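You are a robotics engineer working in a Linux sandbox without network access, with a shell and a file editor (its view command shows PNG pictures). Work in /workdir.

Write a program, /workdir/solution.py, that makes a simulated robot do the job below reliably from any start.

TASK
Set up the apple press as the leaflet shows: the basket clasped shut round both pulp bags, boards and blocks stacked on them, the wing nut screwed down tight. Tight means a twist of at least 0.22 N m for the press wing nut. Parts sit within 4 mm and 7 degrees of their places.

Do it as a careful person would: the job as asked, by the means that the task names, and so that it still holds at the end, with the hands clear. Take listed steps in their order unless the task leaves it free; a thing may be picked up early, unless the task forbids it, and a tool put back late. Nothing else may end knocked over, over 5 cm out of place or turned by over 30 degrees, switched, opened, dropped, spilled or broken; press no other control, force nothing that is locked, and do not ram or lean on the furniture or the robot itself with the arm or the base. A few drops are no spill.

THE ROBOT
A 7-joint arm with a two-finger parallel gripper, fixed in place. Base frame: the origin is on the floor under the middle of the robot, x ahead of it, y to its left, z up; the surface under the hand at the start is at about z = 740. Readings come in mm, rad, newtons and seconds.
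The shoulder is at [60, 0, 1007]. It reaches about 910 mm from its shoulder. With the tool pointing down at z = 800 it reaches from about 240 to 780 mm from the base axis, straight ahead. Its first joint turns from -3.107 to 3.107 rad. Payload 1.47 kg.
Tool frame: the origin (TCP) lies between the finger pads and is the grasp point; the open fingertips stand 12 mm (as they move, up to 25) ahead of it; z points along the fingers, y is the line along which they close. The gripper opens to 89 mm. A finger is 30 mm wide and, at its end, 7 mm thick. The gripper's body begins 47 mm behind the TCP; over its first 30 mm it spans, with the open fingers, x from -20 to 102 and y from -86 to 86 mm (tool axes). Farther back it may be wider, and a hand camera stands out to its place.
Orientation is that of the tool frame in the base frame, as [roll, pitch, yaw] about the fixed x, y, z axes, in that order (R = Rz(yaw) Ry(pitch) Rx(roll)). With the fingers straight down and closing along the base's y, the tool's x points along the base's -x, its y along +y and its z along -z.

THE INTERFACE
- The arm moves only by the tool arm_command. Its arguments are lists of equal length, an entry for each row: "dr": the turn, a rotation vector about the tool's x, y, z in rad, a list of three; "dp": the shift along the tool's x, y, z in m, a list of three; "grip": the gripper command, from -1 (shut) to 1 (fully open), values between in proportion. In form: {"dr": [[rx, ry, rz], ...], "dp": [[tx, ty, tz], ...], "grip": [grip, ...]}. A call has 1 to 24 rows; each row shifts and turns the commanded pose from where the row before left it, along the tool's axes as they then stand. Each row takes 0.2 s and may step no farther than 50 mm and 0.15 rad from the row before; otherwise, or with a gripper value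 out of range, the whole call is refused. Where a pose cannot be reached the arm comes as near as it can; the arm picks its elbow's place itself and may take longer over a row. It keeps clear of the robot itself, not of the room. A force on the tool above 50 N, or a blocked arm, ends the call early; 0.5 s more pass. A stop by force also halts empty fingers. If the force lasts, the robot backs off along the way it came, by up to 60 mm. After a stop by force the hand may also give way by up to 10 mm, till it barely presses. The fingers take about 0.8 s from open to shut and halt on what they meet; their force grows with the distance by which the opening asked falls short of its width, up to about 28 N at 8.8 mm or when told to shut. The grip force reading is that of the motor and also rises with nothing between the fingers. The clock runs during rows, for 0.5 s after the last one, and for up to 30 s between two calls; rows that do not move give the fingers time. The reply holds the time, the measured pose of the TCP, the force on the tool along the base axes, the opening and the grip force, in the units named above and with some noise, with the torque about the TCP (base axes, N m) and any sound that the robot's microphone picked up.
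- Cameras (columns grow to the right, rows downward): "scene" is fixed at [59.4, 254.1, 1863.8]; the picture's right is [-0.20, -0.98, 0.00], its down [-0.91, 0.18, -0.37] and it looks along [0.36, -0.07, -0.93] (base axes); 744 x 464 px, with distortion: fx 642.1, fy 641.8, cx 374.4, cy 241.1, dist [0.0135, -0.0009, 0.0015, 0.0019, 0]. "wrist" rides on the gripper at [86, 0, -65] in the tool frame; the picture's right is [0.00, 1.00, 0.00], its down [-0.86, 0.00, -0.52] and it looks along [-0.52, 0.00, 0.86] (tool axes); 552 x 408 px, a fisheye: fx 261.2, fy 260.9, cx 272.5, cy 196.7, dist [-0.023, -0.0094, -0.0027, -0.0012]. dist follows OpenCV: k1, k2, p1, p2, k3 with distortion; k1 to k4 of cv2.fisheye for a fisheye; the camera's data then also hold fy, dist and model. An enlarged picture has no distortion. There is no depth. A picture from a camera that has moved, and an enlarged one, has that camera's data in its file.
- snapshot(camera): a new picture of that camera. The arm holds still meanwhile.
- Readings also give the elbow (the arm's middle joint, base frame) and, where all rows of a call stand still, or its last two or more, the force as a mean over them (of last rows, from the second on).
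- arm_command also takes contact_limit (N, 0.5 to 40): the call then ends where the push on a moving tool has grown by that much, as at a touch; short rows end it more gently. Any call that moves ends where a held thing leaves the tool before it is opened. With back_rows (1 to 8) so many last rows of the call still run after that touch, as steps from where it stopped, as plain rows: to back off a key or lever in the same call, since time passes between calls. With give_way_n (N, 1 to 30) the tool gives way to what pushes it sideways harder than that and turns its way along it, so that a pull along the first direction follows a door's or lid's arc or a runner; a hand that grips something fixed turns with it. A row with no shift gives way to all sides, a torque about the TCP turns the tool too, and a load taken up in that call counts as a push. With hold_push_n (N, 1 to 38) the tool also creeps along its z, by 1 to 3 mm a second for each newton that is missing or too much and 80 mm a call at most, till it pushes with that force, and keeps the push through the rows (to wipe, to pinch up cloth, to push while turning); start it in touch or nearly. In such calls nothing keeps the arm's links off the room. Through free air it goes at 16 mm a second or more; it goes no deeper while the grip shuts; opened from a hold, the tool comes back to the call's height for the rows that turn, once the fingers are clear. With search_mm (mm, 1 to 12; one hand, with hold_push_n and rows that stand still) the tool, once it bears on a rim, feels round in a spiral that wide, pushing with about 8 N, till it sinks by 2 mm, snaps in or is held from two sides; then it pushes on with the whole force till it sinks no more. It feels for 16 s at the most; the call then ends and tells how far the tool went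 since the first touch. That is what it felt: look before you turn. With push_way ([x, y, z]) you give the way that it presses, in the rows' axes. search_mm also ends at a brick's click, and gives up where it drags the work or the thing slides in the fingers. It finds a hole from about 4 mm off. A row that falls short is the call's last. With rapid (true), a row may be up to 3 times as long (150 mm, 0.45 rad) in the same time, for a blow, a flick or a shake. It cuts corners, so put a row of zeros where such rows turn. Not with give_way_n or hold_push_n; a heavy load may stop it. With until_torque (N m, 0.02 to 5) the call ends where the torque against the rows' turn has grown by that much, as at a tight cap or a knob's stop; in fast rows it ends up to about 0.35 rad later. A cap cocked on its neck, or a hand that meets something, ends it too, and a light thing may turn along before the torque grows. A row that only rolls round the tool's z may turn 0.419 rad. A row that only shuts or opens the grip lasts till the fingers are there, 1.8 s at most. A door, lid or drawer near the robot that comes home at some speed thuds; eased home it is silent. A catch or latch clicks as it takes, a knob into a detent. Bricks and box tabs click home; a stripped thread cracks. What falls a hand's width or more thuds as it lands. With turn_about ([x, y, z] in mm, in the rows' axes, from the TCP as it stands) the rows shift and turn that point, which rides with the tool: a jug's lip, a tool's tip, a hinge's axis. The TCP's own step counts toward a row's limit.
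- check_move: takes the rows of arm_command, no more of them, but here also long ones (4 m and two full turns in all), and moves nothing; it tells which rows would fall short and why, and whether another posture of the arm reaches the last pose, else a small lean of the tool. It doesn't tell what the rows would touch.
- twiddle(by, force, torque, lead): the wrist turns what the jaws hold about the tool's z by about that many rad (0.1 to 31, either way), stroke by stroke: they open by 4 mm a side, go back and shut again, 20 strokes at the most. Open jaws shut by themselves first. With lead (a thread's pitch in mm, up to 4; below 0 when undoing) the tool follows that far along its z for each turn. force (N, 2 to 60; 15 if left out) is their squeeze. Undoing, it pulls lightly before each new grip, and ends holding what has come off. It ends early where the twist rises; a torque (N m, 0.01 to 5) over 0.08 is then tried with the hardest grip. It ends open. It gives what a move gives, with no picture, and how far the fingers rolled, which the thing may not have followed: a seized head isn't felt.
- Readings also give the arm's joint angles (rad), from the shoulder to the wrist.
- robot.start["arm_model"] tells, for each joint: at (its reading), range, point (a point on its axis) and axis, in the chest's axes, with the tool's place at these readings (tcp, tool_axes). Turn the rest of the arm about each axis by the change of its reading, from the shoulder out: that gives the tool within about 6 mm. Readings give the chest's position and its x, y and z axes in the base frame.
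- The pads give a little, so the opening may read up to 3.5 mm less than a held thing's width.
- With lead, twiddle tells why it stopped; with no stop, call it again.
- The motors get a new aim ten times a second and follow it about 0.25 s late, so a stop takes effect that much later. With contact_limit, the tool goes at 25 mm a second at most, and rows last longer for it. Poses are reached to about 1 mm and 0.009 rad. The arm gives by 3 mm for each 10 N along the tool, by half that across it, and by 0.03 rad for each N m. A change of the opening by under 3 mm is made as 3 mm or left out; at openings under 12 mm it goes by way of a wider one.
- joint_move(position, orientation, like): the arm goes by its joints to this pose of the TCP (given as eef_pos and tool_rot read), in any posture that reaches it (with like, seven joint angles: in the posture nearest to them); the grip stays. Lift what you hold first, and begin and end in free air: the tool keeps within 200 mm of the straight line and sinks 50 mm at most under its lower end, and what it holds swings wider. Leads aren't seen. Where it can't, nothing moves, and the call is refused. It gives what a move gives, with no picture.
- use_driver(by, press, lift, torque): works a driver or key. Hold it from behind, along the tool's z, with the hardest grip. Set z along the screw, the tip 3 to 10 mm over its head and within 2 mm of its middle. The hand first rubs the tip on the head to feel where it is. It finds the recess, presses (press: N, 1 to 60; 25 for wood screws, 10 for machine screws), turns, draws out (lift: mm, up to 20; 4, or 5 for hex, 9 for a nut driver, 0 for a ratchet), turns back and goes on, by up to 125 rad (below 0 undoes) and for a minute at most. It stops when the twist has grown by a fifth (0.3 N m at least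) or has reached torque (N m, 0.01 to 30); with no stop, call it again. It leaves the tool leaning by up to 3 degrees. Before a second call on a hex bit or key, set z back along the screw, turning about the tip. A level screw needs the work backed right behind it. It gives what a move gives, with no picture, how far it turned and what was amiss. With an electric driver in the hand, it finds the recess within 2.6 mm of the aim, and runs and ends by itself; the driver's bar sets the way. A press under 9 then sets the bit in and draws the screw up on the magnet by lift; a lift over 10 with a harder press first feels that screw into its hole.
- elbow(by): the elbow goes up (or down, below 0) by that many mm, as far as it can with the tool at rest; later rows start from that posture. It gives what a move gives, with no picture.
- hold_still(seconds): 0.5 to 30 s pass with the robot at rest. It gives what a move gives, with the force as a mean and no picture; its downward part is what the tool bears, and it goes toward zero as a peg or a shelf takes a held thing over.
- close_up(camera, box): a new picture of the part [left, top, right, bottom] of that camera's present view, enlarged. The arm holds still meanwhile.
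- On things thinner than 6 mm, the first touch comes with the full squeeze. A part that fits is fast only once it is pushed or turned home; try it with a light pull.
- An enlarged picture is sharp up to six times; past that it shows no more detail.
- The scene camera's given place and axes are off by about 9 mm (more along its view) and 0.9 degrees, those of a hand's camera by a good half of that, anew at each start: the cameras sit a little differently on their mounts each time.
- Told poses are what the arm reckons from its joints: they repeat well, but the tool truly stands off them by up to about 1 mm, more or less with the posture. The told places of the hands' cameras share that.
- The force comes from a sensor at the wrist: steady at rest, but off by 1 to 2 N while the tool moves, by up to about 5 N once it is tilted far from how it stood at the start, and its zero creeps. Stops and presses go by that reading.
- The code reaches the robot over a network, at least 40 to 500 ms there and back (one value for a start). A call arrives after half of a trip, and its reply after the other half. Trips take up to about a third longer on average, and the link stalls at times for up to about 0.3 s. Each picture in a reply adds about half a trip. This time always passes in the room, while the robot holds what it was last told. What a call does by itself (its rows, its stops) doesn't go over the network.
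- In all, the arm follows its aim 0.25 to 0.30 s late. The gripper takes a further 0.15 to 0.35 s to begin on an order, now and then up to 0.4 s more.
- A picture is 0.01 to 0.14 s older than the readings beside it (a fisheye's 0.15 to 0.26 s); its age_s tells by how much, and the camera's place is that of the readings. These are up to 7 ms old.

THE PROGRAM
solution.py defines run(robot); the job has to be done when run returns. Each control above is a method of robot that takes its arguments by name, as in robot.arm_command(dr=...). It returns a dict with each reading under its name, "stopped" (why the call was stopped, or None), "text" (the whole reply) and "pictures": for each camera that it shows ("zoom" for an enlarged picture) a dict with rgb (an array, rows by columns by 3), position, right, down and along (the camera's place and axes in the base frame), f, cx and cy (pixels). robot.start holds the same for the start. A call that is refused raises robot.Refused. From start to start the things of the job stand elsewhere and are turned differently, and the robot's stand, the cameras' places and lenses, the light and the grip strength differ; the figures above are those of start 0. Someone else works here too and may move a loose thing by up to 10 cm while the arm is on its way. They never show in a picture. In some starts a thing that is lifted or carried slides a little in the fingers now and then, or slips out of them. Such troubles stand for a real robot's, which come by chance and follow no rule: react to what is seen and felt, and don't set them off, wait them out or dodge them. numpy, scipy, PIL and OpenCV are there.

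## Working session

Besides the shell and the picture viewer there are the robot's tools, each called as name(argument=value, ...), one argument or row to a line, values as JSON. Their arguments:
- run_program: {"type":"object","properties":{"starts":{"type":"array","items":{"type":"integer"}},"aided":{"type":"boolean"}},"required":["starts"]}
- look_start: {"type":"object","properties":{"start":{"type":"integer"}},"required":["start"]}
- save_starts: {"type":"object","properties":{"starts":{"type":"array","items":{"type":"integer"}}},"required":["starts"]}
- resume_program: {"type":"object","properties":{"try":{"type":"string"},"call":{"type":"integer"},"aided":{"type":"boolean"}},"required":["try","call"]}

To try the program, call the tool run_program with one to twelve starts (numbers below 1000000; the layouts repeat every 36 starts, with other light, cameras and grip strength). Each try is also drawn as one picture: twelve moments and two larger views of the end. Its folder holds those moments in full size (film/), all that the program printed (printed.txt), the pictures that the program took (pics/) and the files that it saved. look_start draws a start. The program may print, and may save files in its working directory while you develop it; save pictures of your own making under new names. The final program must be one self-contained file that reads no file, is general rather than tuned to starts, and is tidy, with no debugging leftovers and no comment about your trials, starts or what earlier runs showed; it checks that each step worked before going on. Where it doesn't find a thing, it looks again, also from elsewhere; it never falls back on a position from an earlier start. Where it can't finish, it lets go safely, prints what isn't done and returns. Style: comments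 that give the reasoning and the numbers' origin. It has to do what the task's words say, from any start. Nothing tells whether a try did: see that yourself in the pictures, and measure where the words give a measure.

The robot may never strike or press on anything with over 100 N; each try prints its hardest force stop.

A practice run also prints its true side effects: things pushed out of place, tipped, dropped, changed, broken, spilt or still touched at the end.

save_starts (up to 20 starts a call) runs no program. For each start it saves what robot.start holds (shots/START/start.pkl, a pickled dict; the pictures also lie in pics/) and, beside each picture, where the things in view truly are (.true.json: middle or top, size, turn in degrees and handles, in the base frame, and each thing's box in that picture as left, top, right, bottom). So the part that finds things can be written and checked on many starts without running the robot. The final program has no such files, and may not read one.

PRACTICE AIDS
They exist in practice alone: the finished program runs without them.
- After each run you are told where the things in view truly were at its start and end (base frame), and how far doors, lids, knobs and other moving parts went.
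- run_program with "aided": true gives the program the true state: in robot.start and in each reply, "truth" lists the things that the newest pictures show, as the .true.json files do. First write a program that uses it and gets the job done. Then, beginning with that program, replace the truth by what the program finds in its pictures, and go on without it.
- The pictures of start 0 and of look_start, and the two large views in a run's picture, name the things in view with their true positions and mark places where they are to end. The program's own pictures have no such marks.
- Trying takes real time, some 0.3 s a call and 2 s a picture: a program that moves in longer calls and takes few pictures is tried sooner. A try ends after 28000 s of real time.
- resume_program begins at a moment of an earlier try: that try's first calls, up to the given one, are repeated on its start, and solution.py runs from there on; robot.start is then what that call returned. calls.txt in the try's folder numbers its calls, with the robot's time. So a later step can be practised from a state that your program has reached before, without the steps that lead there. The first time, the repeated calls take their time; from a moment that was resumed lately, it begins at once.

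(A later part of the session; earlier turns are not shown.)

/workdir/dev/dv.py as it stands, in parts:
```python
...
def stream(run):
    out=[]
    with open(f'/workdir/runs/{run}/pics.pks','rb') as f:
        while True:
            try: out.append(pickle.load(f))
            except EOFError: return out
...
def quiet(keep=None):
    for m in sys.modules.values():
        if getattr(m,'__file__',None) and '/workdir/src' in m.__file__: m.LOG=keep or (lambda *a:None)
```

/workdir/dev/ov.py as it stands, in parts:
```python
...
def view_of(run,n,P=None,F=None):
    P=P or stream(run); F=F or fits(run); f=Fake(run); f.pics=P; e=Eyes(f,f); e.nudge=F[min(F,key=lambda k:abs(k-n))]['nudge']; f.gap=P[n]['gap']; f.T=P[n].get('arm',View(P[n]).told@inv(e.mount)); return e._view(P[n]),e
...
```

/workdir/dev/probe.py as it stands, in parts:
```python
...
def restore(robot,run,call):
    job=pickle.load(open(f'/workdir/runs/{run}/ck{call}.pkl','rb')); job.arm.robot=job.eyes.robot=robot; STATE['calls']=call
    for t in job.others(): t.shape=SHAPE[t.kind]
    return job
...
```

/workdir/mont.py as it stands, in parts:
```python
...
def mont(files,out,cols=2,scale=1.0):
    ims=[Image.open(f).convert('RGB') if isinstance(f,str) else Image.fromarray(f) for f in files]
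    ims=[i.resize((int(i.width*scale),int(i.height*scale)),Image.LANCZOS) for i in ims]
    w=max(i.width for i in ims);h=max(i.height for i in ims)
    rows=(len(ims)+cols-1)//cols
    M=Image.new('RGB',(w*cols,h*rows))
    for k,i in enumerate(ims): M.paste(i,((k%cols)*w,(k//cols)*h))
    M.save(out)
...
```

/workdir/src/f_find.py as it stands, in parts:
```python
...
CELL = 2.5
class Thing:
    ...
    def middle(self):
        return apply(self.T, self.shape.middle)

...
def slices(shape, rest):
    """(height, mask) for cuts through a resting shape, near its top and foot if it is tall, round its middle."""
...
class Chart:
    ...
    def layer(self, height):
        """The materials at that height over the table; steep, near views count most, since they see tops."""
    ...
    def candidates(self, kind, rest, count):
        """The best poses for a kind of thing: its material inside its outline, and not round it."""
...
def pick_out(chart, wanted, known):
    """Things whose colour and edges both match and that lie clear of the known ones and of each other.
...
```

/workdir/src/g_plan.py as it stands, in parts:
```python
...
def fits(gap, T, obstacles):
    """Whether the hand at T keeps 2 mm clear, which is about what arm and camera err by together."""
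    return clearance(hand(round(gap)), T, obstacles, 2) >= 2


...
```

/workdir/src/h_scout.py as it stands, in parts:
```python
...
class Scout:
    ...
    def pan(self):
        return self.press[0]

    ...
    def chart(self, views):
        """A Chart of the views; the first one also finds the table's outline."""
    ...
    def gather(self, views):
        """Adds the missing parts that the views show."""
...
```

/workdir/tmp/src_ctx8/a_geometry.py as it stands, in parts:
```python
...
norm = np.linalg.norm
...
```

```bash
cd /workdir && cat dev/t31.py && cat dev/probe.py && cat dev/wrapper.py && cat dev/ed.py && ls dev runs | head -150 && nproc
```

```text
"""t31.py RUN CK "views" kind : re-run gather offline"""
from dv import *
import i_job,probe,ov,glob,re
from i_job import *
quiet(print)
run=sys.argv[1]; P=stream(run); F=ov.fits(run); ns=eval(sys.argv[3]); kind=sys.argv[4]
job=probe.restore(None,run,int(sys.argv[2]))
views=[ov.view_of(run,n,P,F)[0] for n in ns]
if len(sys.argv)>5: job.loose=[t for t in job.loose if t.kind!=kind]
print([t.kind for t in job.loose],[ (n,v.fisheye is not None) for n,v in zip(ns,views)])
ch=job.chart(views); ch.leave_out(job.press,job.stands)
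for T in ch.candidates(kind,np.eye(4),6):
    th=Thing(kind,T); vs=steepest(ch.views,th.middle,3); print(th.middle,len(vs),crowded(th,job.others(),8),round(contrast(th,vs,job.others()),2),round(rate(th,vs,job.others()),2),th.why,th.middle)
L=ch.layer(5); im=np.dstack([L[...,WOOD],L[...,IRON]+.25*ch.region,L[...,BLACK]+.25*ch.region]).clip(0,1)
im=cv2.resize((im[::-1,::-1]*255).astype(np.uint8),None,fx=.9,fy=.9)
mont([im]+[bright(v.rgb,.8) for v in views[:3]],'/workdir/tmp/a.png',2)
"""practice-only logging against the truth"""
from tr import *
import pickle
NAME={v[0]:k for k,v in KIND.items()}; NAME['holder']='clasp holder'
class Spy:
    def __init__(s,robot): s.r=robot; s.start=robot.start; s.Refused=robot.Refused; STATE['truth']=robot.start.get('truth')
    def __getattr__(s,name):
        def call(**k):
            STATE['calls']=STATE.get('calls',0)+(name!='check_move'); r=getattr(s.r,name)(**k)
            if r.get('truth'): STATE['truth']=r['truth']
            return r
        return call
def compare(job,thing,view):
    pickle.dump(dict(n=view.number,nudge=job.eyes.nudge,things=[(t.kind,t.T) for t in job.others(thing)+[thing]],press=len(job.press)),open('fits.pks','ab'))
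    tr=STATE['truth'] or []; out=[]
    for t in (thing,job.pan):
        c=[u for u in tr if u['name']==NAME[t.kind]]
        if not c or t.kind=='pan' and norm(thing.middle[:2]-t.middle[:2])>130: continue
        off=dict(pan=(0,0,107),basket=(0,31,47),bag=(0,30,44),board=(0,30.5,7)).get(t.kind,t.shape.middle); m=apply(t.T,off)
        ce=lambda u:np.array(u['centre'])+(apply(flat(0,0,0,rad(u['yaw'])),(0,9,0)) if t.kind=='pan' else 0)
        u=min(c,key=lambda u:norm(ce(u)-m)); out.append(f"{t.kind} {m-ce(u)} y{np.degrees(wrap(2*(yaw_of(t.T)-rad(u['yaw']))))/2:.1f} lean {np.degrees(lean_of(t.T)):.1f}/{u['tilt']}")
    LOG('    #%d err'%view.number,*out)

def on_step(job):
    e=job.eyes; r=job.arm.robot; job.arm.robot=e.robot=None; keep=e.fingers,e.first.tones,e.first.materials; e.fingers=[]; e.first.tones=e.first.materials=None
    sh=[(t,t.shape) for t in job.others()]
    for t,_ in sh: t.shape=None
    pickle.dump(job,open(f"ck{STATE['calls']}.pkl",'wb')); job.arm.robot=e.robot=r; e.fingers,e.first.tones,e.first.materials=keep; LOG('checkpoint',STATE['calls'])
    for t,x in sh: t.shape=x
def restore(robot,run,call):
    job=pickle.load(open(f'/workdir/runs/{run}/ck{call}.pkl','rb')); job.arm.robot=job.eyes.robot=robot; STATE['calls']=call
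    for t in job.others(): t.shape=SHAPE[t.kind]
    return job
def on_end(job):
    from fin import final
    tr=STATE['truth']
    if tr and any(t['name']=='press pan' for t in tr): print('FINAL',final([(t['name'],t['centre'],t['yaw']) for t in tr]))
import sys,traceback,os; sys.path[:0]=['/workdir/src','/workdir/dev']
import i_job, probe
def run(robot):
    try:
        r=open('/workdir/dev/resume.txt').read().split()
        if r:
            job=probe.restore(probe.Spy(robot),r[0],int(r[1])); i_job.Job.survey=lambda s:None; i_job.Job.__init__=lambda s,robot:s.__dict__.update(job.__dict__)
        i_job.run(probe.Spy(robot))
    except Exception as e: i_job.LOG(traceback.format_exc()); print('FAILED',repr(e))
def edit(p,*pairs):
    p='/workdir/src/'+p; s=open(p).read()
    for a,b in pairs:
        if isinstance(a,tuple): i=s.index(a[0]); a=s[i:s.index(a[1],i)]
        assert s.count(a)==1,(p,a,s.count(a)); s=s.replace(a,b)
    open(p,'w').write(s)
dev:
__pycache__
bags.py
bags2.py
build.py
dv.py
ed.py
ev.py
fin.py
fj.py
geo.py
hist.py
job0.py
lg.sh
lib0.py
m1.py
m10.py
m11.py
m12.py
m13.py
m14.py
m15.py
m16.py
m17.py
m18.py
m19.py
m2.py
m20.py
m21.py
m22.py
m23.py
m24.py
m25.py
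m26.py
m27.py
m3.py
m4.py
m5.py
m6.py
m7.py
m8.py
m9.py
meas.py
ov.py
ov2.py
probe.py
q1.py
resume.txt
s.sh
sm.py
sm.sh
t1.py
t10.py
t11.py
t12.py
t13.py
t14.py
t15.py
t16.py
t17.py
t18.py
t19.py
t2.py
t20.py
t21.py
t22.py
t23.py
t24.py
t25.py
t26.py
t27.py
t28.py
t29.py
t3.py
t30.py
t31.py
t4.py
t5.py
t6.py
t7.py
t8.py
t9.py
tr.py
wrapper.py

runs:
002_start0
004_start0
005_start0
006_start17
007_start2
008_start1
008_start11
008_start13
008_start16
008_start18
008_start3
008_start5
008_start8
009_start0
010_start0
011_start0
012_start2
013_start1
013_start18
013_start21
013_start5
013_start7
013_start8
014_start2
015_start2
016_start2
017_start2
018_start2
019_start0
019_start2
020_start0
020_start8
021_start0
021_start8
022_start0
023_start0
024_start15
024_start8
025_start18
025_start23
025_start8
025_start9
026_start23
026_start9
027_start23
028_start23
029_start1
029_start18
029_start23
029_start8
030_start18
030_start8
031_start1
031_start3
031_start4
031_start5
032_start1
032_start5
032_start6
032_start7
033_start10
033_start11
033_start12
033_start13
2
```

```bash
cd /workdir && cat dev/ov.py dev/dv.py dev/ev.py dev/tr.py && ls runs | tail -30 && ls runs/037_start23 | head -60 && head -50 runs/037_start23/log.txt | cut -c1-170 | grep -v "^    [0-9]"
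```

```text
from dv import *
def fits(run):
    out={}
    with open(f'/workdir/runs/{run}/fits.pks','rb') as f:
        while True:
            try: d=pickle.load(f); out[d['n']]=d
            except EOFError: return out
def view_of(run,n,P=None,F=None):
    P=P or stream(run); F=F or fits(run); f=Fake(run); f.pics=P; e=Eyes(f,f); e.nudge=F[min(F,key=lambda k:abs(k-n))]['nudge']; f.gap=P[n]['gap']; f.T=P[n].get('arm',View(P[n]).told@inv(e.mount)); return e._view(P[n]),e
if __name__=='__main__':
    run=sys.argv[1]; P=stream(run); F=fits(run); ims=[]; up=float(sys.argv[2])
    for a in sys.argv[3:]:
        n=int(a.rstrip('r')); v,e=view_of(run,n,P,F); im=cv2.resize(bright(v.rgb,.8),None,fx=up,fy=up,interpolation=cv2.INTER_CUBIC)
        if n in F and not a.endswith('r'):
            th=[(SHAPE[k],inv(v.T)@T) for k,T in F[n]['things'] if k!='stand']
            for i,(sh,T) in enumerate(th): im=draw(v,sh,T,th[:i]+th[i+1:],up=up,img=im)
        cv2.putText(im,str(n),(5,20),0,.7,(255,0,0),2); ims.append(im)
    mont(ims,'/workdir/tmp/a.png',min(len(ims),max(1,int(1700/552/up))))
import sys; sys.path[:0]=['/workdir/src','/workdir/dev','/workdir']
import pickle, numpy as np, cv2, time
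np.set_printoptions(suppress=True,linewidth=200,precision=2)
from f_find import *
from mont import mont
def load(run):
    out=[]
    for p in pickle.load(open(f'/workdir/runs/{run}/pics.pkl','rb')):
        v=View(p); v.pic=p; v.tag=p['tag']; out.append(v)
    return out
def bright(rgb,g=.65): return np.clip((rgb/255.)**g*280,0,255).astype(np.uint8)
def draw(view,shape,T,screens=(),up=1,img=None,col=None):
    if img is None: img=cv2.resize(bright(view.rgb),None,fx=up,fy=up,interpolation=cv2.INTER_CUBIC)
    e=Edges(view,shape,T,screens,1.5)
    if len(e.points):
        ok=(e.strength*np.exp(-0.5*(e.offset/np.maximum(.5*e.scale,1)[:,None])**2)).max(1)>.3
        for (u,v),o in zip((e.pixels+.5)*up-.5,ok):
            cv2.circle(img,(int(round(u*4)),int(round(v*4))),3,col or ((0,255,0) if o else (0,120,255)),-1,cv2.LINE_AA,2)
    return img
def shapefit(terms,build,par,free,widths=(1.5,1,.7,.5,.4)):
    """terms: (view, shapename, posefn(par), extra) ; build(name,par,extra)->Shape ; free: names. shape params start with 's'"""
    from scipy.spatial import cKDTree
    par=dict(par)
    for width in widths:
        cache={}; Js=[];rs=[];ws=[]
        for v,name,pf,extra in terms:
            key=(name,extra)
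            if key not in cache:
                m=build(name,par,extra); D={}
                for k in free:
                    if k.startswith('s'+name+'_'):
                        m2=build(name,{**par,k:par[k]+.01},extra)
                        F=lambda m:np.c_[m.points,10*np.abs(m.along),10*m.owner]
                        j=cKDTree(F(m2)).query(F(m))[1]; d=m2.points[j]-m.points; d-=(d*m2.along[j]).sum(1)[:,None]*m2.along[j]; d[norm(d,axis=1)>.06]=0; D[k]=d
                cache[key]=m,D,cKDTree(m.points)
            m,D,tree=cache[key]; T=pf(par); e=Edges(v,m,T,(),3*width)
            if not len(e.points): continue
            i=tree.query(e.points)[1]; off,q=e.nearest(width); J=np.zeros((len(off),len(free)))
            for c,k in enumerate(free):
                if k in D: J[:,c]=((v.pixels(apply(T,e.points+D[k][i]))-e.pixels)*e.across).sum(1)*100
                elif k[0]!='s':
                    T2=pf({**par,k:par[k]+.01})
                    if not np.array_equal(T2,T): J[:,c]=e.shifts(T2)*100
            Js.append(J/e.scale[:,None]); rs.append(off/e.scale); ws.append(e.weight*q)
        J,r,w=map(np.concatenate,(Js,rs,ws)); d=np.zeros(len(free))
        for it in range(6):
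            rr=r-J@d; W=w/(1+(rr/width)**2)**2; d=np.linalg.solve(J.T@(J*W[:,None])+.5*np.eye(len(d)),J.T@(W*r))
        for c,k in enumerate(free): par[k]+=d[c]
    print('median miss',np.median(np.abs(rr[w>.3])).round(3))
    return par
def pr(par,pre): print({k.split('_')[-1]:round(float(v),2) for k,v in par.items() if k.startswith(pre)})
def survey_of(s):
    par=pickle.load(open('/workdir/tmp/par.pkl','rb')); x=np.array([par[f'c{s}_{i}'] for i in range(6)])+[0,0,1.4,0,0,0]
    V=load(f'008_start{s}')
    for v in V: v.T=v.told@pose(x[:3],x[3:]*.005)
    return V,pickle.load(open(f'/workdir/runs/008_start{s}/truth.pkl','rb'))
import a_geometry,e_eyes,f_find
e_eyes.KEEP=lambda *a:None
def stream(run):
    out=[]
    with open(f'/workdir/runs/{run}/pics.pks','rb') as f:
        while True:
            try: out.append(pickle.load(f))
            except EOFError: return out
class Fake:
    """replays pictures in order"""
    def __init__(s,run):
        s.pics=stream(run); s.k=1; st=int(run.split('start')[1]); s.start=pickle.load(open(f'/workdir/shots/{st%36}/start.pkl','rb')); s.start['pictures']['wrist']=s.pics[0]
        s.reach=Reach(s.start); s.T=pose(s.start['eef_pos'],Rotation.from_euler('xyz',s.start['tool_rot']).as_matrix()); s.gap=88.7; s.T=s.pics[0].get('arm',s.T); s.mount=inv(s.T)@View(s.pics[0]).told
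    def jaws(s,g): s.gap=s.pics[s.k]['gap']; return s.gap
    def snapshot(s,**k): s.gap=s.pics[s.k]['gap']; s.k+=1; p=s.pics[s.k-1]; s.T=p.get('arm',View(p).told@inv(s.mount)); return {'pictures':{'wrist':p,'zoom':p}}
    close_up=snapshot
def eyes_of(run):
    f=Fake(run); e=Eyes(f,f); e.calibrate_on_fingers(); return e
def quiet(keep=None):
    for m in sys.modules.values():
        if getattr(m,'__file__',None) and '/workdir/src' in m.__file__: m.LOG=keep or (lambda *a:None)
import sys,re
# one line of events per run
for run in sys.argv[1:]:
    out=[]; 
    for l in open(f'/workdir/runs/{run}/log.txt'):
        l=re.sub(r'\s+',' ',l).strip(); nums=[float(x) for x in re.findall(r'-?\d+\.?\d*',l)]
        if l.startswith('== fetch'): out.append('\nFETCH '+l.split()[2])
        elif l.startswith('=='): out.append('\n'*(l.split()[1] in('bag','block','plate') and l.split()[1] not in ''.join(out))+f"|{l.split()[1]}")
        elif l.startswith(('SLIP','LOST')): out.append(' '.join(l.split()[:2]))
        elif l.startswith('nudge'): out.append('nudge-'+l.split()[1])
        elif l.startswith('lowered'): out.append('L' if nums[2]<3.5 else f'RIM{nums[2]:.0f}')
        elif l.startswith('held'): out.append('h' if max(abs(x) for x in nums[:6])<2.5 and nums[6]>.4 else f'H({nums[0]:.0f},{nums[2]:.0f},{nums[4]:.0f}d s{nums[6]})')
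        elif l.startswith('seated'): out.append(f"({nums[0]:.0f},{nums[1]:.0f},{nums[2]:.0f},{nums[5]:.0f}d s{nums[6]:.1f})".replace('-0,','0,').replace('-0d','0d'))
        elif l.startswith('sight'):
            if nums[-1]<.35 or nums[-2]<.5: out.append(f'sight c{nums[-2]} s{nums[-1]}')
        elif l.startswith('pan '): out.append('PAN')
        elif l.startswith('slow'): out.append(f'{nums[1]}')
        elif l.startswith('stroke'): out.append('s')
        elif 'force' in l and 'above' in l or l.startswith(('refused','Traceback')): out.append(l[-70:])
    print(run,' '.join(out).replace('h h','hh').replace(' L ',' ').replace('s s','ss').replace('s s','ss'))
import sys; sys.path[:0]=['/workdir/src','/workdir/dev','/workdir']
from g_plan import *
import json,pickle
KIND={'press pan':('pan',9),'basket half':('basket',-31),'steel clasp':('clasp',0),'apple pulp bag':('bag',-30),'half-moon board':('board',-30.5),'press block':('block',0),'thrust plate':('plate',0),'press wing nut':('nut',0)}
def parts_of(truth):
    out=[]
    for t in truth:
        if t['name'] in KIND:
            k,dy=KIND[t['name']]; out.append((k,flat(*t['centre'][:2],t['foot_top_z'][0],rad(t['yaw']))@flat(0,dy,0)))
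    return out
def truth_of(s):
    out=[]
    for cam in('scene','wrist'):
        for t in json.load(open(f'/workdir/shots/{s}/pics/000_{cam}.true.json'))['things']:
            if not any(u['name']==t['name'] and u['centre']==t['centre'] for u in out): out.append(t)
    return out
def holder_of(parts):
    c=[T for k,T in parts if k=='clasp']
    if len(c)<2: return []
    m=(c[0][:3,3]+c[1][:3,3])/2; return [(SHAPE['holder'],flat(m[0],m[1],740,yaw_of(c[0])))]
def slots(kind):
    pi=np.pi
    return dict(basket=[[flat(0,0,42,a)] for a in(0,pi)],bag=[[flat(0,0,42,a)] for a in(0,pi)],board=[[flat(0,0,130,a)] for a in(0,pi)],
      clasp=[[flat(x,0,99,a) for a in(0,pi)] for x in(72,-72)],
      block=[[flat(x,0,144,a) for a in(pi/2,-pi/2)] for x in(21,-21)],block2=[[flat(0,y,164,a) for a in(0,pi)] for y in(21,-21)],
      plate=[[flat(0,0,184,rad(a)) for a in range(0,360,45)]],nut=[[flat(0,0,215,rad(a)) for a in range(0,360,45)]])[kind]
030_start18
030_start8
031_start1
031_start3
031_start4
031_start5
032_start1
032_start5
032_start6
032_start7
033_start10
033_start11
033_start12
033_start13
033_start14
033_start16
033_start17
033_start5
034_start10
035_start10
036_start10
037_start0
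037_start13
037_start19
037_start2
037_start20
037_start21
037_start22
037_start23
037_start3
calls.txt
ck113.pkl
ck135.pkl
ck159.pkl
ck186.pkl
ck235.pkl
ck258.pkl
ck289.pkl
ck312.pkl
ck336.pkl
ck360.pkl
ck383.pkl
ck395.pkl
ck407.pkl
ck430.pkl
ck439.pkl
ck65.pkl
ck88.pkl
film
film.png
fits.pks
log.txt
pics
pics.pks
printed.txt
solution.py
fingers [-1.3 -7.1 -3.5] [-1.6  1.1  1.6] 0.58
  found pan [548.9 -14.8 866.4] 1 lean 0 [74.2 35.1] 0.99
pan [-0.9 -7.2 -3.1] [-1.8  0.5  1.6] f -0.25 [549.3 -15.4 740. ] 0.6 0.06
  found pan [458.3 -12.6 866.4] 92 lean 0 [75.7 46.3] 1.08
pan [-1.1 -6.3 -3.1] [-0.3  0.9  2. ] f -0.53 [458.7 -14.1 740. ] 0.6 0.55
pan [-1.1 -6.2 -3.3] [-0.2  0.9  2. ] f -0.40 [458.7 -14.1 739.5] 0.6 0.55
pan [-1.1 -6.3 -3.5] [-0.3  0.9  1.8] f -0.33 [458.7 -14.1 739.5] -88.0 0.65
  stand [701.1 203.8 739.5] -86 0.50 603
  stand [ 871.7 -258.6  739.5] 90 0.41 600
  found board [366.7 464.6 746. ] -84 lean 0 [97.1 77.2] 1.51
  found board [307.3 226.3 746. ] 123 lean 0 [96.9 76.6] 1.51
  found block [ 584.9 -165.7  749. ] -168 lean 0 [87.9 65.1] 1.34
```

```bash
cd /workdir && cat > dev/t32.py <<'E'
"""t32.py RUN.. : redo pan search and gather on the survey sweep"""
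from dv import *
import i_job,probe,ov,glob,re
from i_job import *
quiet()
for run in sys.argv[1:]:
    P=stream(run); F=ov.fits(run)
    ck=min(int(re.findall(r'ck(\d+)',f)[0]) for f in glob.glob(f'/workdir/runs/{run}/ck*.pkl'))
    job=probe.restore(None,run,ck); first=min(F)
    fish=[n for n in range(1,first) if P[n].get('model')=='fisheye']
    # last run of >=8 consecutive fisheye pictures
    groups=[list(g) for _,g in itertools.groupby(enumerate(fish),lambda e:e[1]-e[0])]
    ns=[n for _,n in [g for g in groups if len(g)>=8][-1]]
    views=[ov.view_of(run,n,P,F)[0] for n in ns]
    old=job.loose; job.loose=[]
    t=time.time(); pans=pick_out(job.chart(views),[("pan",1,[np.eye(4)])],[])
    job.gather(views)
    miss=[(a.kind,a.middle[:2].round()) for a in old if not any(b.kind==a.kind and norm(a.middle-b.middle)<6 for b in job.loose)]
    new=[(a.kind,a.middle[:2].round()) for a in job.loose if not any(b.kind==a.kind and norm(a.middle-b.middle)<6 for b in old)]
    print(run,'pan',[((p.T-job.pan.T)[:2,3].round(),np.round(p.why,2)) for p in pans],len(old),len(job.loose),'missing',miss,'new',new,'min rate',min(round(a.why[0]+.7*a.why[1],2) for a in job.loose if a.kind!='clasp'),f'{time.time()-t:.0f}s',flush=True)
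E
cd dev && export OMP_NUM_THREADS=1 && (python t32.py 037_start23 037_start20 037_start3 037_start0 037_start13 037_start19 033_start5 033_start10 033_start11 > ../tmp/o1.txt 2>&1 & python t32.py 037_start2 037_start21 037_start22 033_start12 033_start14 033_start16 033_start17 032_start1 032_start6 032_start7 > ../tmp/o2.txt 2>&1; wait; cat ../tmp/o1.txt ../tmp/o2.txt)
```

```text
037_start23 pan [(array([2., 1.]), array([0.7, 0.4]))] 14 15 missing [] new [('plate', array([357., -15.]))] min rate 1.06 32s
037_start20 pan [(array([0., 2.]), array([0.8, 0.4]))] 15 15 missing [] new [] min rate 1.02 34s
037_start3 pan [(array([2., 2.]), array([0.8, 0.4]))] 15 15 missing [] new [] min rate 1.11 33s
037_start0 pan [(array([1., 2.]), array([0.8, 0.4]))] 15 15 missing [] new [] min rate 0.95 33s
037_start13 pan [(array([2., 2.]), array([0.8, 0.4]))] 15 15 missing [] new [] min rate 1.18 35s
037_start19 pan [(array([2., 2.]), array([0.8, 0.4]))] 15 15 missing [] new [] min rate 1.11 40s
033_start5 pan [(array([0., 2.]), array([0.8, 0.4]))] 15 15 missing [] new [] min rate 0.99 38s
033_start10 pan [(array([1., 2.]), array([0.8, 0.4]))] 15 15 missing [] new [] min rate 1.01 37s
033_start11 pan [(array([0., 2.]), array([0.8, 0.4]))] 15 15 missing [] new [] min rate 1.13 42s
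037_start2 pan [(array([2., 1.]), array([0.8, 0.3]))] 15 15 missing [] new [] min rate 0.87 34s
037_start21 pan [(array([1., 2.]), array([0.8, 0.4]))] 15 15 missing [] new [] min rate 1.03 36s
037_start22 pan [(array([0., 2.]), array([0.8, 0.4]))] 15 15 missing [] new [] min rate 1.18 36s
033_start12 pan [(array([2., 2.]), array([0.8, 0.4]))] 15 15 missing [] new [] min rate 1.09 35s
033_start14 pan [(array([2., 1.]), array([0.8, 0.4]))] 15 15 missing [] new [] min rate 1.13 35s
033_start16 pan [(array([2., 2.]), array([0.8, 0.4]))] 15 15 missing [] new [] min rate 1.18 35s
033_start17 pan [(array([2., 1.]), array([0.7, 0.4]))] 15 15 missing [] new [] min rate 0.97 35s
032_start1 pan [(array([0., 2.]), array([0.8, 0.4]))] 14 14 missing [] new [] min rate 0.99 38s
032_start6 pan [(array([1., 2.]), array([0.8, 0.4]))] 15 15 missing [] new [] min rate 1.04 46s
032_start7 pan [(array([2., 1.]), array([0.8, 0.4]))] 15 15 missing [] new [] min rate 0.91 40s
```

```bash
cd /workdir/dev && export OMP_NUM_THREADS=1 && python t31.py 037_start20 415 "[137,138,139]" plate x; python - <<'E'
from dv import *
import glob
for run in('037_start23','037_start3'):
    P=stream(run); print(run,len(P),[n for n in range(len(P)) if P[n].get('model')=='fisheye'][-45:], sorted(int(f.split('ck')[1][:-4]) for f in glob.glob(f'/workdir/runs/{run}/ck*.pkl')))
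E
```

```text
['holder', 'nut'] [(137, True), (138, True), (139, True)]
[294.8 334.3 747.3] 3 False 0.85 1.24 (np.float64(0.8470069389989439), np.float64(0.5682030019912429)) [294.2 335.6 747.3]
037_start23 162 [11, 12, 17, 18, 19, 20, 21, 22, 23, 24, 29, 37, 45, 52, 59, 67, 85, 93, 105, 113, 121, 129, 132, 133, 134, 135, 136, 137, 138, 139, 140, 141, 142, 143, 151, 152, 153, 154, 155, 156, 157, 158, 159, 160, 161] [65, 88, 113, 135, 159, 186, 235, 258, 289, 312, 336, 360, 383, 395, 407, 430, 439]
037_start3 169 [11, 12, 17, 25, 33, 40, 47, 57, 75, 77, 78, 79, 80, 88, 100, 108, 116, 141, 142, 143, 144, 145, 146, 147, 148, 149, 150, 151, 152, 153, 154, 155, 156, 157, 158, 159, 160, 161, 162, 163, 164, 165, 166, 167, 168] [40, 63, 86, 109, 134, 169, 216, 230, 254, 284, 307, 330]
```

```bash
cd /workdir/dev && export OMP_NUM_THREADS=1 && cat > t33.py <<'E'
from dv import *
import i_job,probe,ov,glob,re
from i_job import *
quiet(print)
def views_of(run,ns):
    P=stream(run); F=ov.fits(run); return [ov.view_of(run,n,P,F)[0] for n in ns]
run='037_start23'; job=probe.restore(None,run,430); print([(t.kind,t.middle) for t in job.loose])
job.gather(views_of(run,range(132,140))); print([(t.kind,t.middle) for t in job.loose])
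job.loose=[t for t in job.loose if t.kind!='plate']; job.gather(views_of(run,range(140,143))); print([(t.kind,t.middle) for t in job.loose])
run='037_start3'; job=probe.restore(None,run,330); print(job.pan.T[:3,3])
for ns in (range(142,145),range(145,153),range(153,161)):
    ch=job.chart(views_of(run,ns)); print([p.T[:3,3] for p in pick_out(ch,[("pan",1,[np.eye(4)])],job.stands)],[T[:3,3] for T in ch.candidates('pan',np.eye(4),3)])
E
python t33.py; grep -E "checkpoint|LOST|^==|found" ../runs/037_start23/log.txt | tail -22 | cut -c1-150
```

```text
[('holder', array([ 573. , -376. ,  751.5])), ('nut', array([ 397.6, -394.5,  751.5]))]
  found plate [355.1 -16.6 747.5] -0 lean 0 [85.2 57.7] 1.26
[('holder', array([ 573. , -376. ,  751.5])), ('nut', array([ 397.6, -394.5,  751.5])), ('plate', array([355.1, -16.6, 747.5]))]
  found plate [355.7 -17.5 747.5] 112 lean 0 [53.2 48. ] 0.87
[('holder', array([ 573. , -376. ,  751.5])), ('nut', array([ 397.6, -394.5,  751.5])), ('plate', array([355.7, -17.5, 747.5]))]
[550.3  53.6 739. ]
[] [array([551.4,  54. , 738.5])]
[] []
[] []
LOST block Lost(<f_find.Thing object at 0x7fd356f83150>)
  found block [ 471.2 -167.3  749. ] 124 lean 0 [80.1  0. ] 0.8
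checkpoint 395
== block cost 1.1 drop 1 [-55.5   0. ] [-88.1  -0. ] [-26.  -0.  33.]
LOST block Lost(<f_find.Thing object at 0x7fd356f82550>)
  found block [ 476.4 -244.   749. ] -120 lean 0 [89.3 57.9] 1.3
checkpoint 407
== block cost 1.2 drop 1 [60.2  0. ] [-88.1  -0. ] [-26.  -0.  33.]
checkpoint 430
LOST pan Blocked('the hand found no free way')
checkpoint 439
LOST pan Blocked('the hand found no free way')
LOST pan Blocked('the hand found no free way')
LOST pan Blocked('the hand found no free way')
LOST pan Blocked('the hand found no free way')
LOST pan Blocked('the hand found no free way')
LOST pan Blocked('the hand found no free way')
LOST pan Blocked('the hand found no free way')
LOST pan Blocked('the hand found no free way')
LOST pan Blocked('the hand found no free way')
LOST pan Blocked('the hand found no free way')
LOST pan Blocked('the hand found no free way')
```

```bash
cd /workdir/dev && export OMP_NUM_THREADS=1 && cat > t33.py <<'E'
from dv import *
import i_job,probe,ov,glob,re
from i_job import *
quiet(print)
def views_of(run,ns):
    P=stream(run); F=ov.fits(run); return [ov.view_of(run,n,P,F)[0] for n in ns]
run='037_start3'; job=probe.restore(None,run,330); print(job.pan.T[:3,3])
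ims=[]
for ns in (range(142,145),range(145,153),range(153,161)):
    ch=job.chart(views_of(run,ns)); L=ch.layer(55); im=np.dstack([L[...,WOOD],L[...,IRON]+.25*ch.region,L[...,BLACK]+.25*ch.region]).clip(0,1)
    ims.append(cv2.resize((im[::-1,::-1]*255).astype(np.uint8),None,fx=.9,fy=.9))
    (h,inside),=slices(BULK['pan'],np.eye(4)); ring=cv2.dilate(inside, cv2.getStructuringElement(cv2.MORPH_ELLIPSE, (7, 7))) - inside
    s=cv2.filter2D(L[...,IRON].copy(),-1,inside/inside.sum()-.8*ring/ring.sum()); pk=np.argwhere((s==cv2.dilate(s,np.ones((9,9))))&ch.region&(s>.03))
    print(h,sorted([(round(float(s[i,j]),2),(ch.low+CELL*np.array([i,j])).round().tolist()) for i,j in pk])[::-1][:5])
mont(ims,'/workdir/tmp/a.png',3)
E
python t33.py
```

```text
[550.3  53.6 739. ]
55.0 [(0.25, [551.0, 54.0]), (0.23, [571.0, 54.0]), (0.2, [584.0, 92.0]), (0.13, [531.0, 94.0]), (0.11, [606.0, 19.0])]
55.0 [(0.23, [551.0, 54.0]), (0.13, [986.0, 514.0]), (0.12, [509.0, 74.0]), (0.11, [491.0, 47.0]), (0.1, [474.0, 74.0])]
55.0 [(0.22, [551.0, 54.0]), (0.13, [986.0, 512.0]), (0.12, [511.0, 64.0]), (0.11, [494.0, 79.0]), (0.08, [574.0, -6.0])]
```

View /workdir/tmp/a.png

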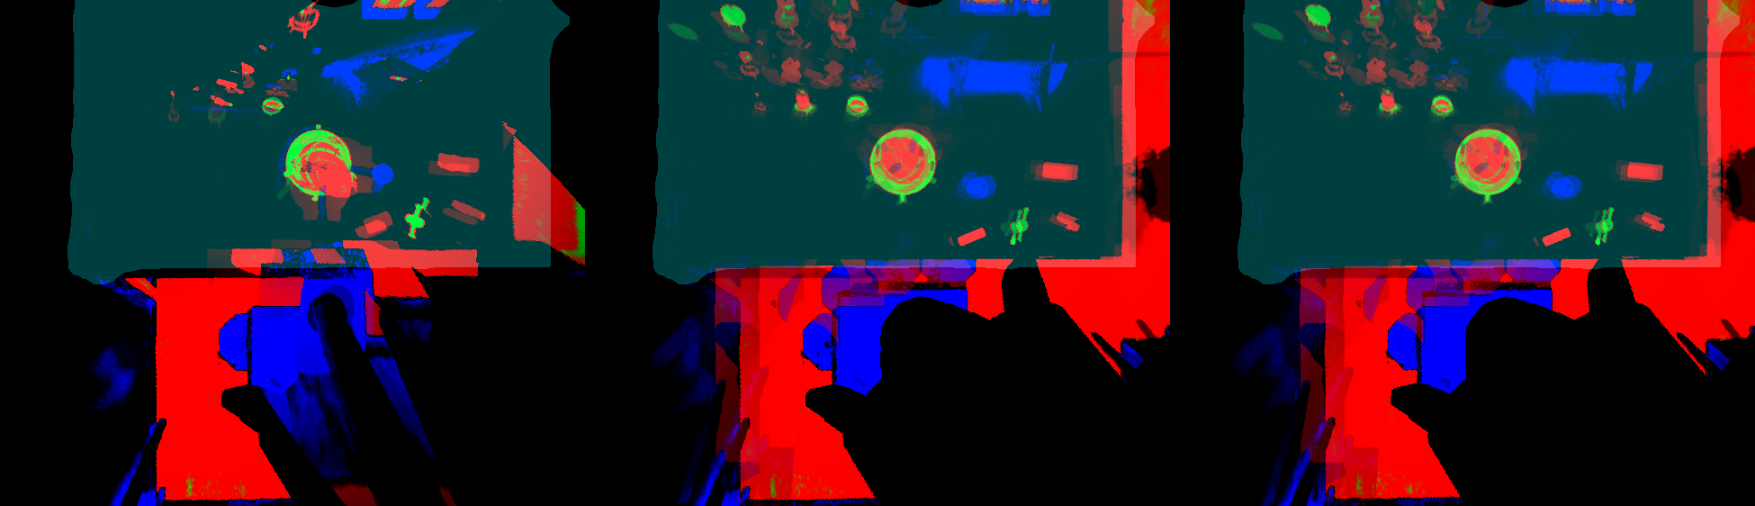

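```bash
cd /workdir && grep -l "nudge bag" runs/03[3-7]*/log.txt; for r in 037_start22 037_start19 037_start13 037_start0 037_start2; do grep -A9 -m2 "nudge bag" runs/$r/log.txt | cut -c1-130; grep -A16 -m2 "nudge bag" runs/$r/log.txt | grep seated; done | head -70
```

```text
runs/033_start10/log.txt
runs/033_start11/log.txt
runs/033_start12/log.txt
runs/033_start13/log.txt
runs/033_start14/log.txt
runs/033_start16/log.txt
runs/033_start17/log.txt
runs/033_start5/log.txt
runs/037_start0/log.txt
runs/037_start13/log.txt
runs/037_start2/log.txt
runs/037_start20/log.txt
runs/037_start21/log.txt
runs/037_start22/log.txt
runs/037_start23/log.txt
runs/037_start3/log.txt
  nudge bag [ 3.4 -3.5  0. ] [-45.4  40.4] 0
    476.7 [ 383.4  477.5 1024.3] F [-0.1 -0.8 -0.7] T [12. -2.  3.] gap 0.0 q3,7 [0.7 2.1]  
    480.2 [437.7 466.5 927.4] F [-0.1 -1.  -2.2] T [  1. -13.   9.] gap 0.0 q3,7 [0.5 2.2]  
    484.2 [438.2 467.2 898.9] F [-0.2 -1.3 -1.3] T [ -1. -17.  11.] gap 0.0 q3,7 [0.5 2.3] stopped in row 16: the force on the too
    487.3 [438.7 467.3 899. ] F [-3.5  0.3  4.7] T [ 0. -8.  7.] gap 0.0 q3,7 [0.5 2.3]  
    489.1 [441.9 464.  925. ] F [-0.1 -1.  -2. ] T [ -2. -15.   8.] gap 0.0 q3,7 [0.5 2.2]  
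    492.9 [ 384.2  478.7 1026.3] F [-0.3 -0.9 -0.5] T [ 8. -5.  4.] gap 0.0 q3,7 [0.7 2.1]  
  press [432.1 431.5 741. ] [ 0.1 -0.3  0.6  0. ] 0.67 n1279
  seated [-4.2 -0.7  0.8 -1.  -0.4 -0.4] 0.68 n366
    #59 err bag [ 0.4 -0.7  1.8] y-0.3 lean 1.1/0 pan [0.8 0.2 1. ] y0.1 lean 0.0/0
  nudge bag [ 3.  -3.   0.1] [-45.3  33. ] 0
    496.5 [ 384.2  478.7 1026.2] F [-0.2 -0.7 -0.8] T [ 8. -3.  2.] gap 0.0 q3,7 [0.7 2.1]  
    499.4 [440.4 464.9 928.7] F [-0.2 -0.8 -1.9] T [  1. -13.   6.] gap 0.0 q3,7 [0.6 2.2]  
    503.6 [439.3 465.1 899.5] F [ 0.  -1.1 -1. ] T [  5. -10.   6.] gap 0.0 q3,7 [0.6 2.2] stopped in row 17: the force on the too
    506.7 [439.9 465.3 899.6] F [-3.3  0.3  4.6] T [ 6. -3.  4.] gap 0.0 q3,7 [0.6 2.2]  
    508.5 [442.3 462.5 925.6] F [-0.3 -0.9 -1.6] T [  2. -13.   6.] gap 0.0 q3,7 [0.6 2.2]  
    511.8 [ 384.9  478.4 1025.9] F [-0.5 -0.7 -0.6] T [ 9. -6.  2.] gap 0.0 q3,7 [0.7 2.1]  
  press [432.  431.7 741.1] [-0.2  0.2  0.7  0. ] 0.71 n1361
  seated [-3.6 -1.   0.3 -1.3 -0.5 -0.7] 0.65 n380
    #61 err bag [-0.2 -0.8  1.4] y-0.6 lean 1.4/0 pan [0.6 0.4 1.1] y0.1 lean 0.0/0
  seated [-4.2 -0.7  0.8 -1.  -0.4 -0.4] 0.68 n366
  seated [-3.6 -1.   0.3 -1.3 -0.5 -0.7] 0.65 n380
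  nudge bag [-0.4  6.3 -0. ] [-26.2  38.9] 0
    580.7 [ 549.3  -15.8 1025.2] F [-1.6 -0.7  1.3] T [  6. -21.  -3.] gap 0.0 q3,7 [-0.5 -1.9]  
    586.5 [510.7  36.1 926.4] F [-0.6  1.1 -1.3] T [-14. -14.  -2.] gap 0.0 q3,7 [0.8 1.2]  
    587.9 [511.7  36.4 926.5] F [-0.8  1.4 -1.1] T [-16. -15.  -3.] gap 0.0 q3,7 [0.8 1.2]  
    592.0 [511.   35.8 898.1] F [-1.3  1.2 -0.2] T [-17. -12.  -4.] gap 0.0 q3,7 [1.  1.3] stopped in row 17: the force on the too
    595.6 [511.5  39.9 898. ] F [-3.2 -2.2  8.2] T [-26. -12.  -3.] gap 0.0 q3,7 [1.1 1.3]  
    597.4 [510.1  42.4 923.9] F [-0.9  1.1 -1.2] T [-14. -17.  -1.] gap 0.0 q3,7 [0.8 1.2]  
    601.6 [ 482.9   82.  1025. ] F [-1.4  0.5 -0. ] T [ -3. -11.   3.] gap 0.0 q3,7 [0.4 0.7]  
  press [544.4  50.8 740.8] [ 0.6 -1.1  1.3 -0.1] 0.67 n1534
  seated [ 2.4 -0.4  0.  -0.4  0.1  1.6] 0.64 n408
  seated [ 2.4 -0.4  0.  -0.4  0.1  1.6] 0.64 n408
  seated [-0.5 -0.8  0.1 -0.2 -0.7 -0.9] 0.60 n966
  nudge bag [0.1 4.3 0.1] [-31.9  30.4] 0
    601.6 [ 506.7   94.5 1024.6] F [-0.1 -0.5  0. ] T [9. 0. 0.] gap 0.0 q3,7 [ 2.  -0.7]  
    607.7 [476.6 146.1 926.5] F [ 0.3 -0.4  0.6] T [ 6. 11. -1.] gap 0.0 q3,7 [2.1 1.8]  
    609.2 [476.4 146.4 926.6] F [ 0.1 -0.2  0.5] T [ 3.  8. -1.] gap 0.0 q3,7 [2.1 1.8]  
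    613.4 [476.6 147.  898.3] F [ 0.2 -0.5  0.6] T [4. 5. 0.] gap 0.0 q3,7 [2.  1.8] stopped in row 16: the force on the tool chan
    616.8 [477.5 149.4 898.3] F [-1.9 -5.6 11.3] T [-10.  12.   3.] gap 0.0 q3,7 [2.  1.8]  
    618.9 [476.3 151.5 924. ] F [ 0.1 -0.3  0.3] T [ 2.  5. -2.] gap 0.0 q3,7 [2.1 1.8]  
    623.5 [ 450.2  196.4 1024.6] F [-0.5 -0.4  0.3] T [ 4. -3.  1.] gap 0.0 q3,7 [2.1 1.6]  
  press [508.8 161.  739.7] [ 1.2 -1.1  0.9  0.1] 0.65 n1566
  seated [ 1.5 -0.7  0.7 -0.2  0.5 -2.2] 0.64 n369
  seated [ 1.5 -0.7  0.7 -0.2  0.5 -2.2] 0.64 n369
  seated [-0.5 -0.1  0.4  0.7 -0.8  0.3] 0.53 n943
  nudge bag [0.  5.2 0.1] [89.5 33.2] 0
    437.5 [ 559.1  -66.6 1024.5] F [-0.7  0.9  0.4] T [-18. -10.  -5.] gap 0.0 q3,7 [-0.5 -1.9]  
    440.3 [590.5 -17.8 927.9] F [-1.3  1.2  0.8] T [-24. -21. -15.] gap 0.0 q3,7 [-0.5 -2.2]  
    444.4 [590.3 -18.1 898.7] F [-2.   1.1  1.6] T [-20. -18. -14.] gap 0.0 q3,7 [-0.5 -2.2] stopped in row 17: the force on the t
    447.7 [590.7 -17.7 898.7] F [-2.2 -3.   7.3] T [-31. -16. -12.] gap 0.0 q3,7 [-0.5 -2.2]  
    449.3 [590.  -13.2 924.6] F [-1.3  1.3  0.8] T [-23. -18. -13.] gap 0.0 q3,7 [-0.5 -2.2]  
    452.5 [ 559.9  -66.9 1025.3] F [-1.1  0.8  0.7] T [-14. -16.  -7.] gap 0.0 q3,7 [-0.5 -1.9]  
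  press [559.9   0.3 740.3] [-0.1 -0.   0.5 -0.1] 0.63 n1509
  seated [-3.2 -1.9  0.9  1.4  0.7 -0.1] 0.55 n401
    #56 err bag [-1.   1.5  1.1] y-0.0 lean 1.6/0 pan [-0.1  0.3  0.3] y0.1 lean 0.0/0
  nudge bag [0.  3.7 0.1] [90.  33.4] 0
    456.6 [ 559.9  -66.9 1025.3] F [-0.9  0.9  0.4] T [-16. -15.  -6.] gap 0.0 q3,7 [-0.5 -1.9]  
    459.4 [589.7 -16.5 927.7] F [-1.2  1.   0.6] T [-22. -18. -12.] gap 0.0 q3,7 [-0.5 -2.2]  
    463.5 [589.6 -16.9 898.8] F [-1.6  1.3  1.2] T [-21. -18. -13.] gap 0.0 q3,7 [-0.5 -2.2] stopped in row 17: the force on the t
    466.4 [590.2 -16.5 898.9] F [-3.2 -1.8  7.9] T [-30. -15. -12.] gap 0.0 q3,7 [-0.5 -2.2]  
    468.1 [589.5 -13.2 924.8] F [-1.8  1.4  0.7] T [-23. -24. -18.] gap 0.0 q3,7 [-0.5 -2.2]  
    471.3 [ 560.2  -68.  1024.8] F [-1.1  0.7  0.6] T [-12. -12.  -7.] gap 0.0 q3,7 [-0.5 -1.9]  
  press [559.8   0.3 740.4] [-0.1 -0.   0.6 -0.1] 0.65 n1518
  seated [-3.1 -2.2  0.7  1.   0.7 -0.2] 0.54 n398
    #58 err bag [-1.   1.2  1.1] y-0.2 lean 1.2/0 pan [-0.2  0.3  0.4] y0.1 lean 0.0/0
  seated [-3.2 -1.9  0.9  1.4  0.7 -0.1] 0.55 n401
  seated [-3.1 -2.2  0.7  1.   0.7 -0.2] 0.54 n398
```

```bash
cd /workdir && ls runs/037_start21/ck*; grep -E "checkpoint|LOST|^==|found|^pan" runs/037_start21/log.txt | tail -32 | cut -c1-150
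```

```text
runs/037_start21/ck108.pkl
runs/037_start21/ck132.pkl
runs/037_start21/ck150.pkl
runs/037_start21/ck167.pkl
runs/037_start21/ck185.pkl
runs/037_start21/ck265.pkl
runs/037_start21/ck277.pkl
runs/037_start21/ck302.pkl
runs/037_start21/ck330.pkl
runs/037_start21/ck378.pkl
runs/037_start21/ck40.pkl
runs/037_start21/ck401.pkl
runs/037_start21/ck423.pkl
runs/037_start21/ck442.pkl
runs/037_start21/ck471.pkl
runs/037_start21/ck60.pkl
runs/037_start21/ck84.pkl
LOST clasp Lost(<f_find.Thing object at 0x7f969075ebd0>)
checkpoint 150
  found holder [786.3 145.9 751.4] -51 lean 0 [89.7 61.3] 1.33
checkpoint 167
== clasp cost 0.8 drop 0 [-51.  22.] [-42.5  22. ] [-9.4  0.  63.3]
LOST clasp Lost(<f_find.Thing object at 0x7f968d8dced0>)
checkpoint 185
== clasp cost 2.1 drop 0 [-50.8  22. ] [-42.5  22. ] [-9.4  0.  63.3]
LOST clasp Lost(<f_find.Thing object at 0x7f968d8dd850>)
checkpoint 265
== clasp cost 6.1 drop 0 [-50.7  17.2] [-42.4  38. ] [-24.2   0.   47.8]
LOST clasp Lost(<f_find.Thing object at 0x7f968d8dd850>)
  found clasp [849.8  63.5 741.2] 134 lean 90 [91.3 52.5] 1.28
checkpoint 277
== clasp cost 6.8 drop 0 [-46.3  45. ] [137.6 -45. ] [-25.2   0.   45.1]
checkpoint 302
== bag cost 2.5 drop 23 [-3.3  8. ] [-42.3   8. ] [-28.3  29.4  97.4]
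checkpoint 330
== bag cost 4.1 drop 28 [151.5  30. ] [-42.4  30. ] [32.8 29.6 94.5]
checkpoint 378
== board cost 1.0 drop 3 [54.3 -8. ] [-42.1  -8. ] [-28.3  30.   29.3]
checkpoint 401
== board cost 0.9 drop 4 [37.7  8. ] [137.   8.] [28.3 30.  29.3]
LOST board Lost(<f_find.Thing object at 0x7f96907b0f50>)
  found board [400.6 544.6 745.9] -72 lean 0 [94.2 59.4] 1.36
checkpoint 423
== board cost 0.9 drop 4 [-71.8   8. ] [-43.   8.] [-28.3  30.   29.3]
LOST board Lost(<f_find.Thing object at 0x7f968d172d50>)
  found board [400.5 543.1 745.9] -74 lean 0 [95.8 59.2] 1.37
checkpoint 442
== board cost 1.2 drop 4 [105.7   8. ] [137.   8.] [28.3 30.  29.3]
checkpoint 471
```

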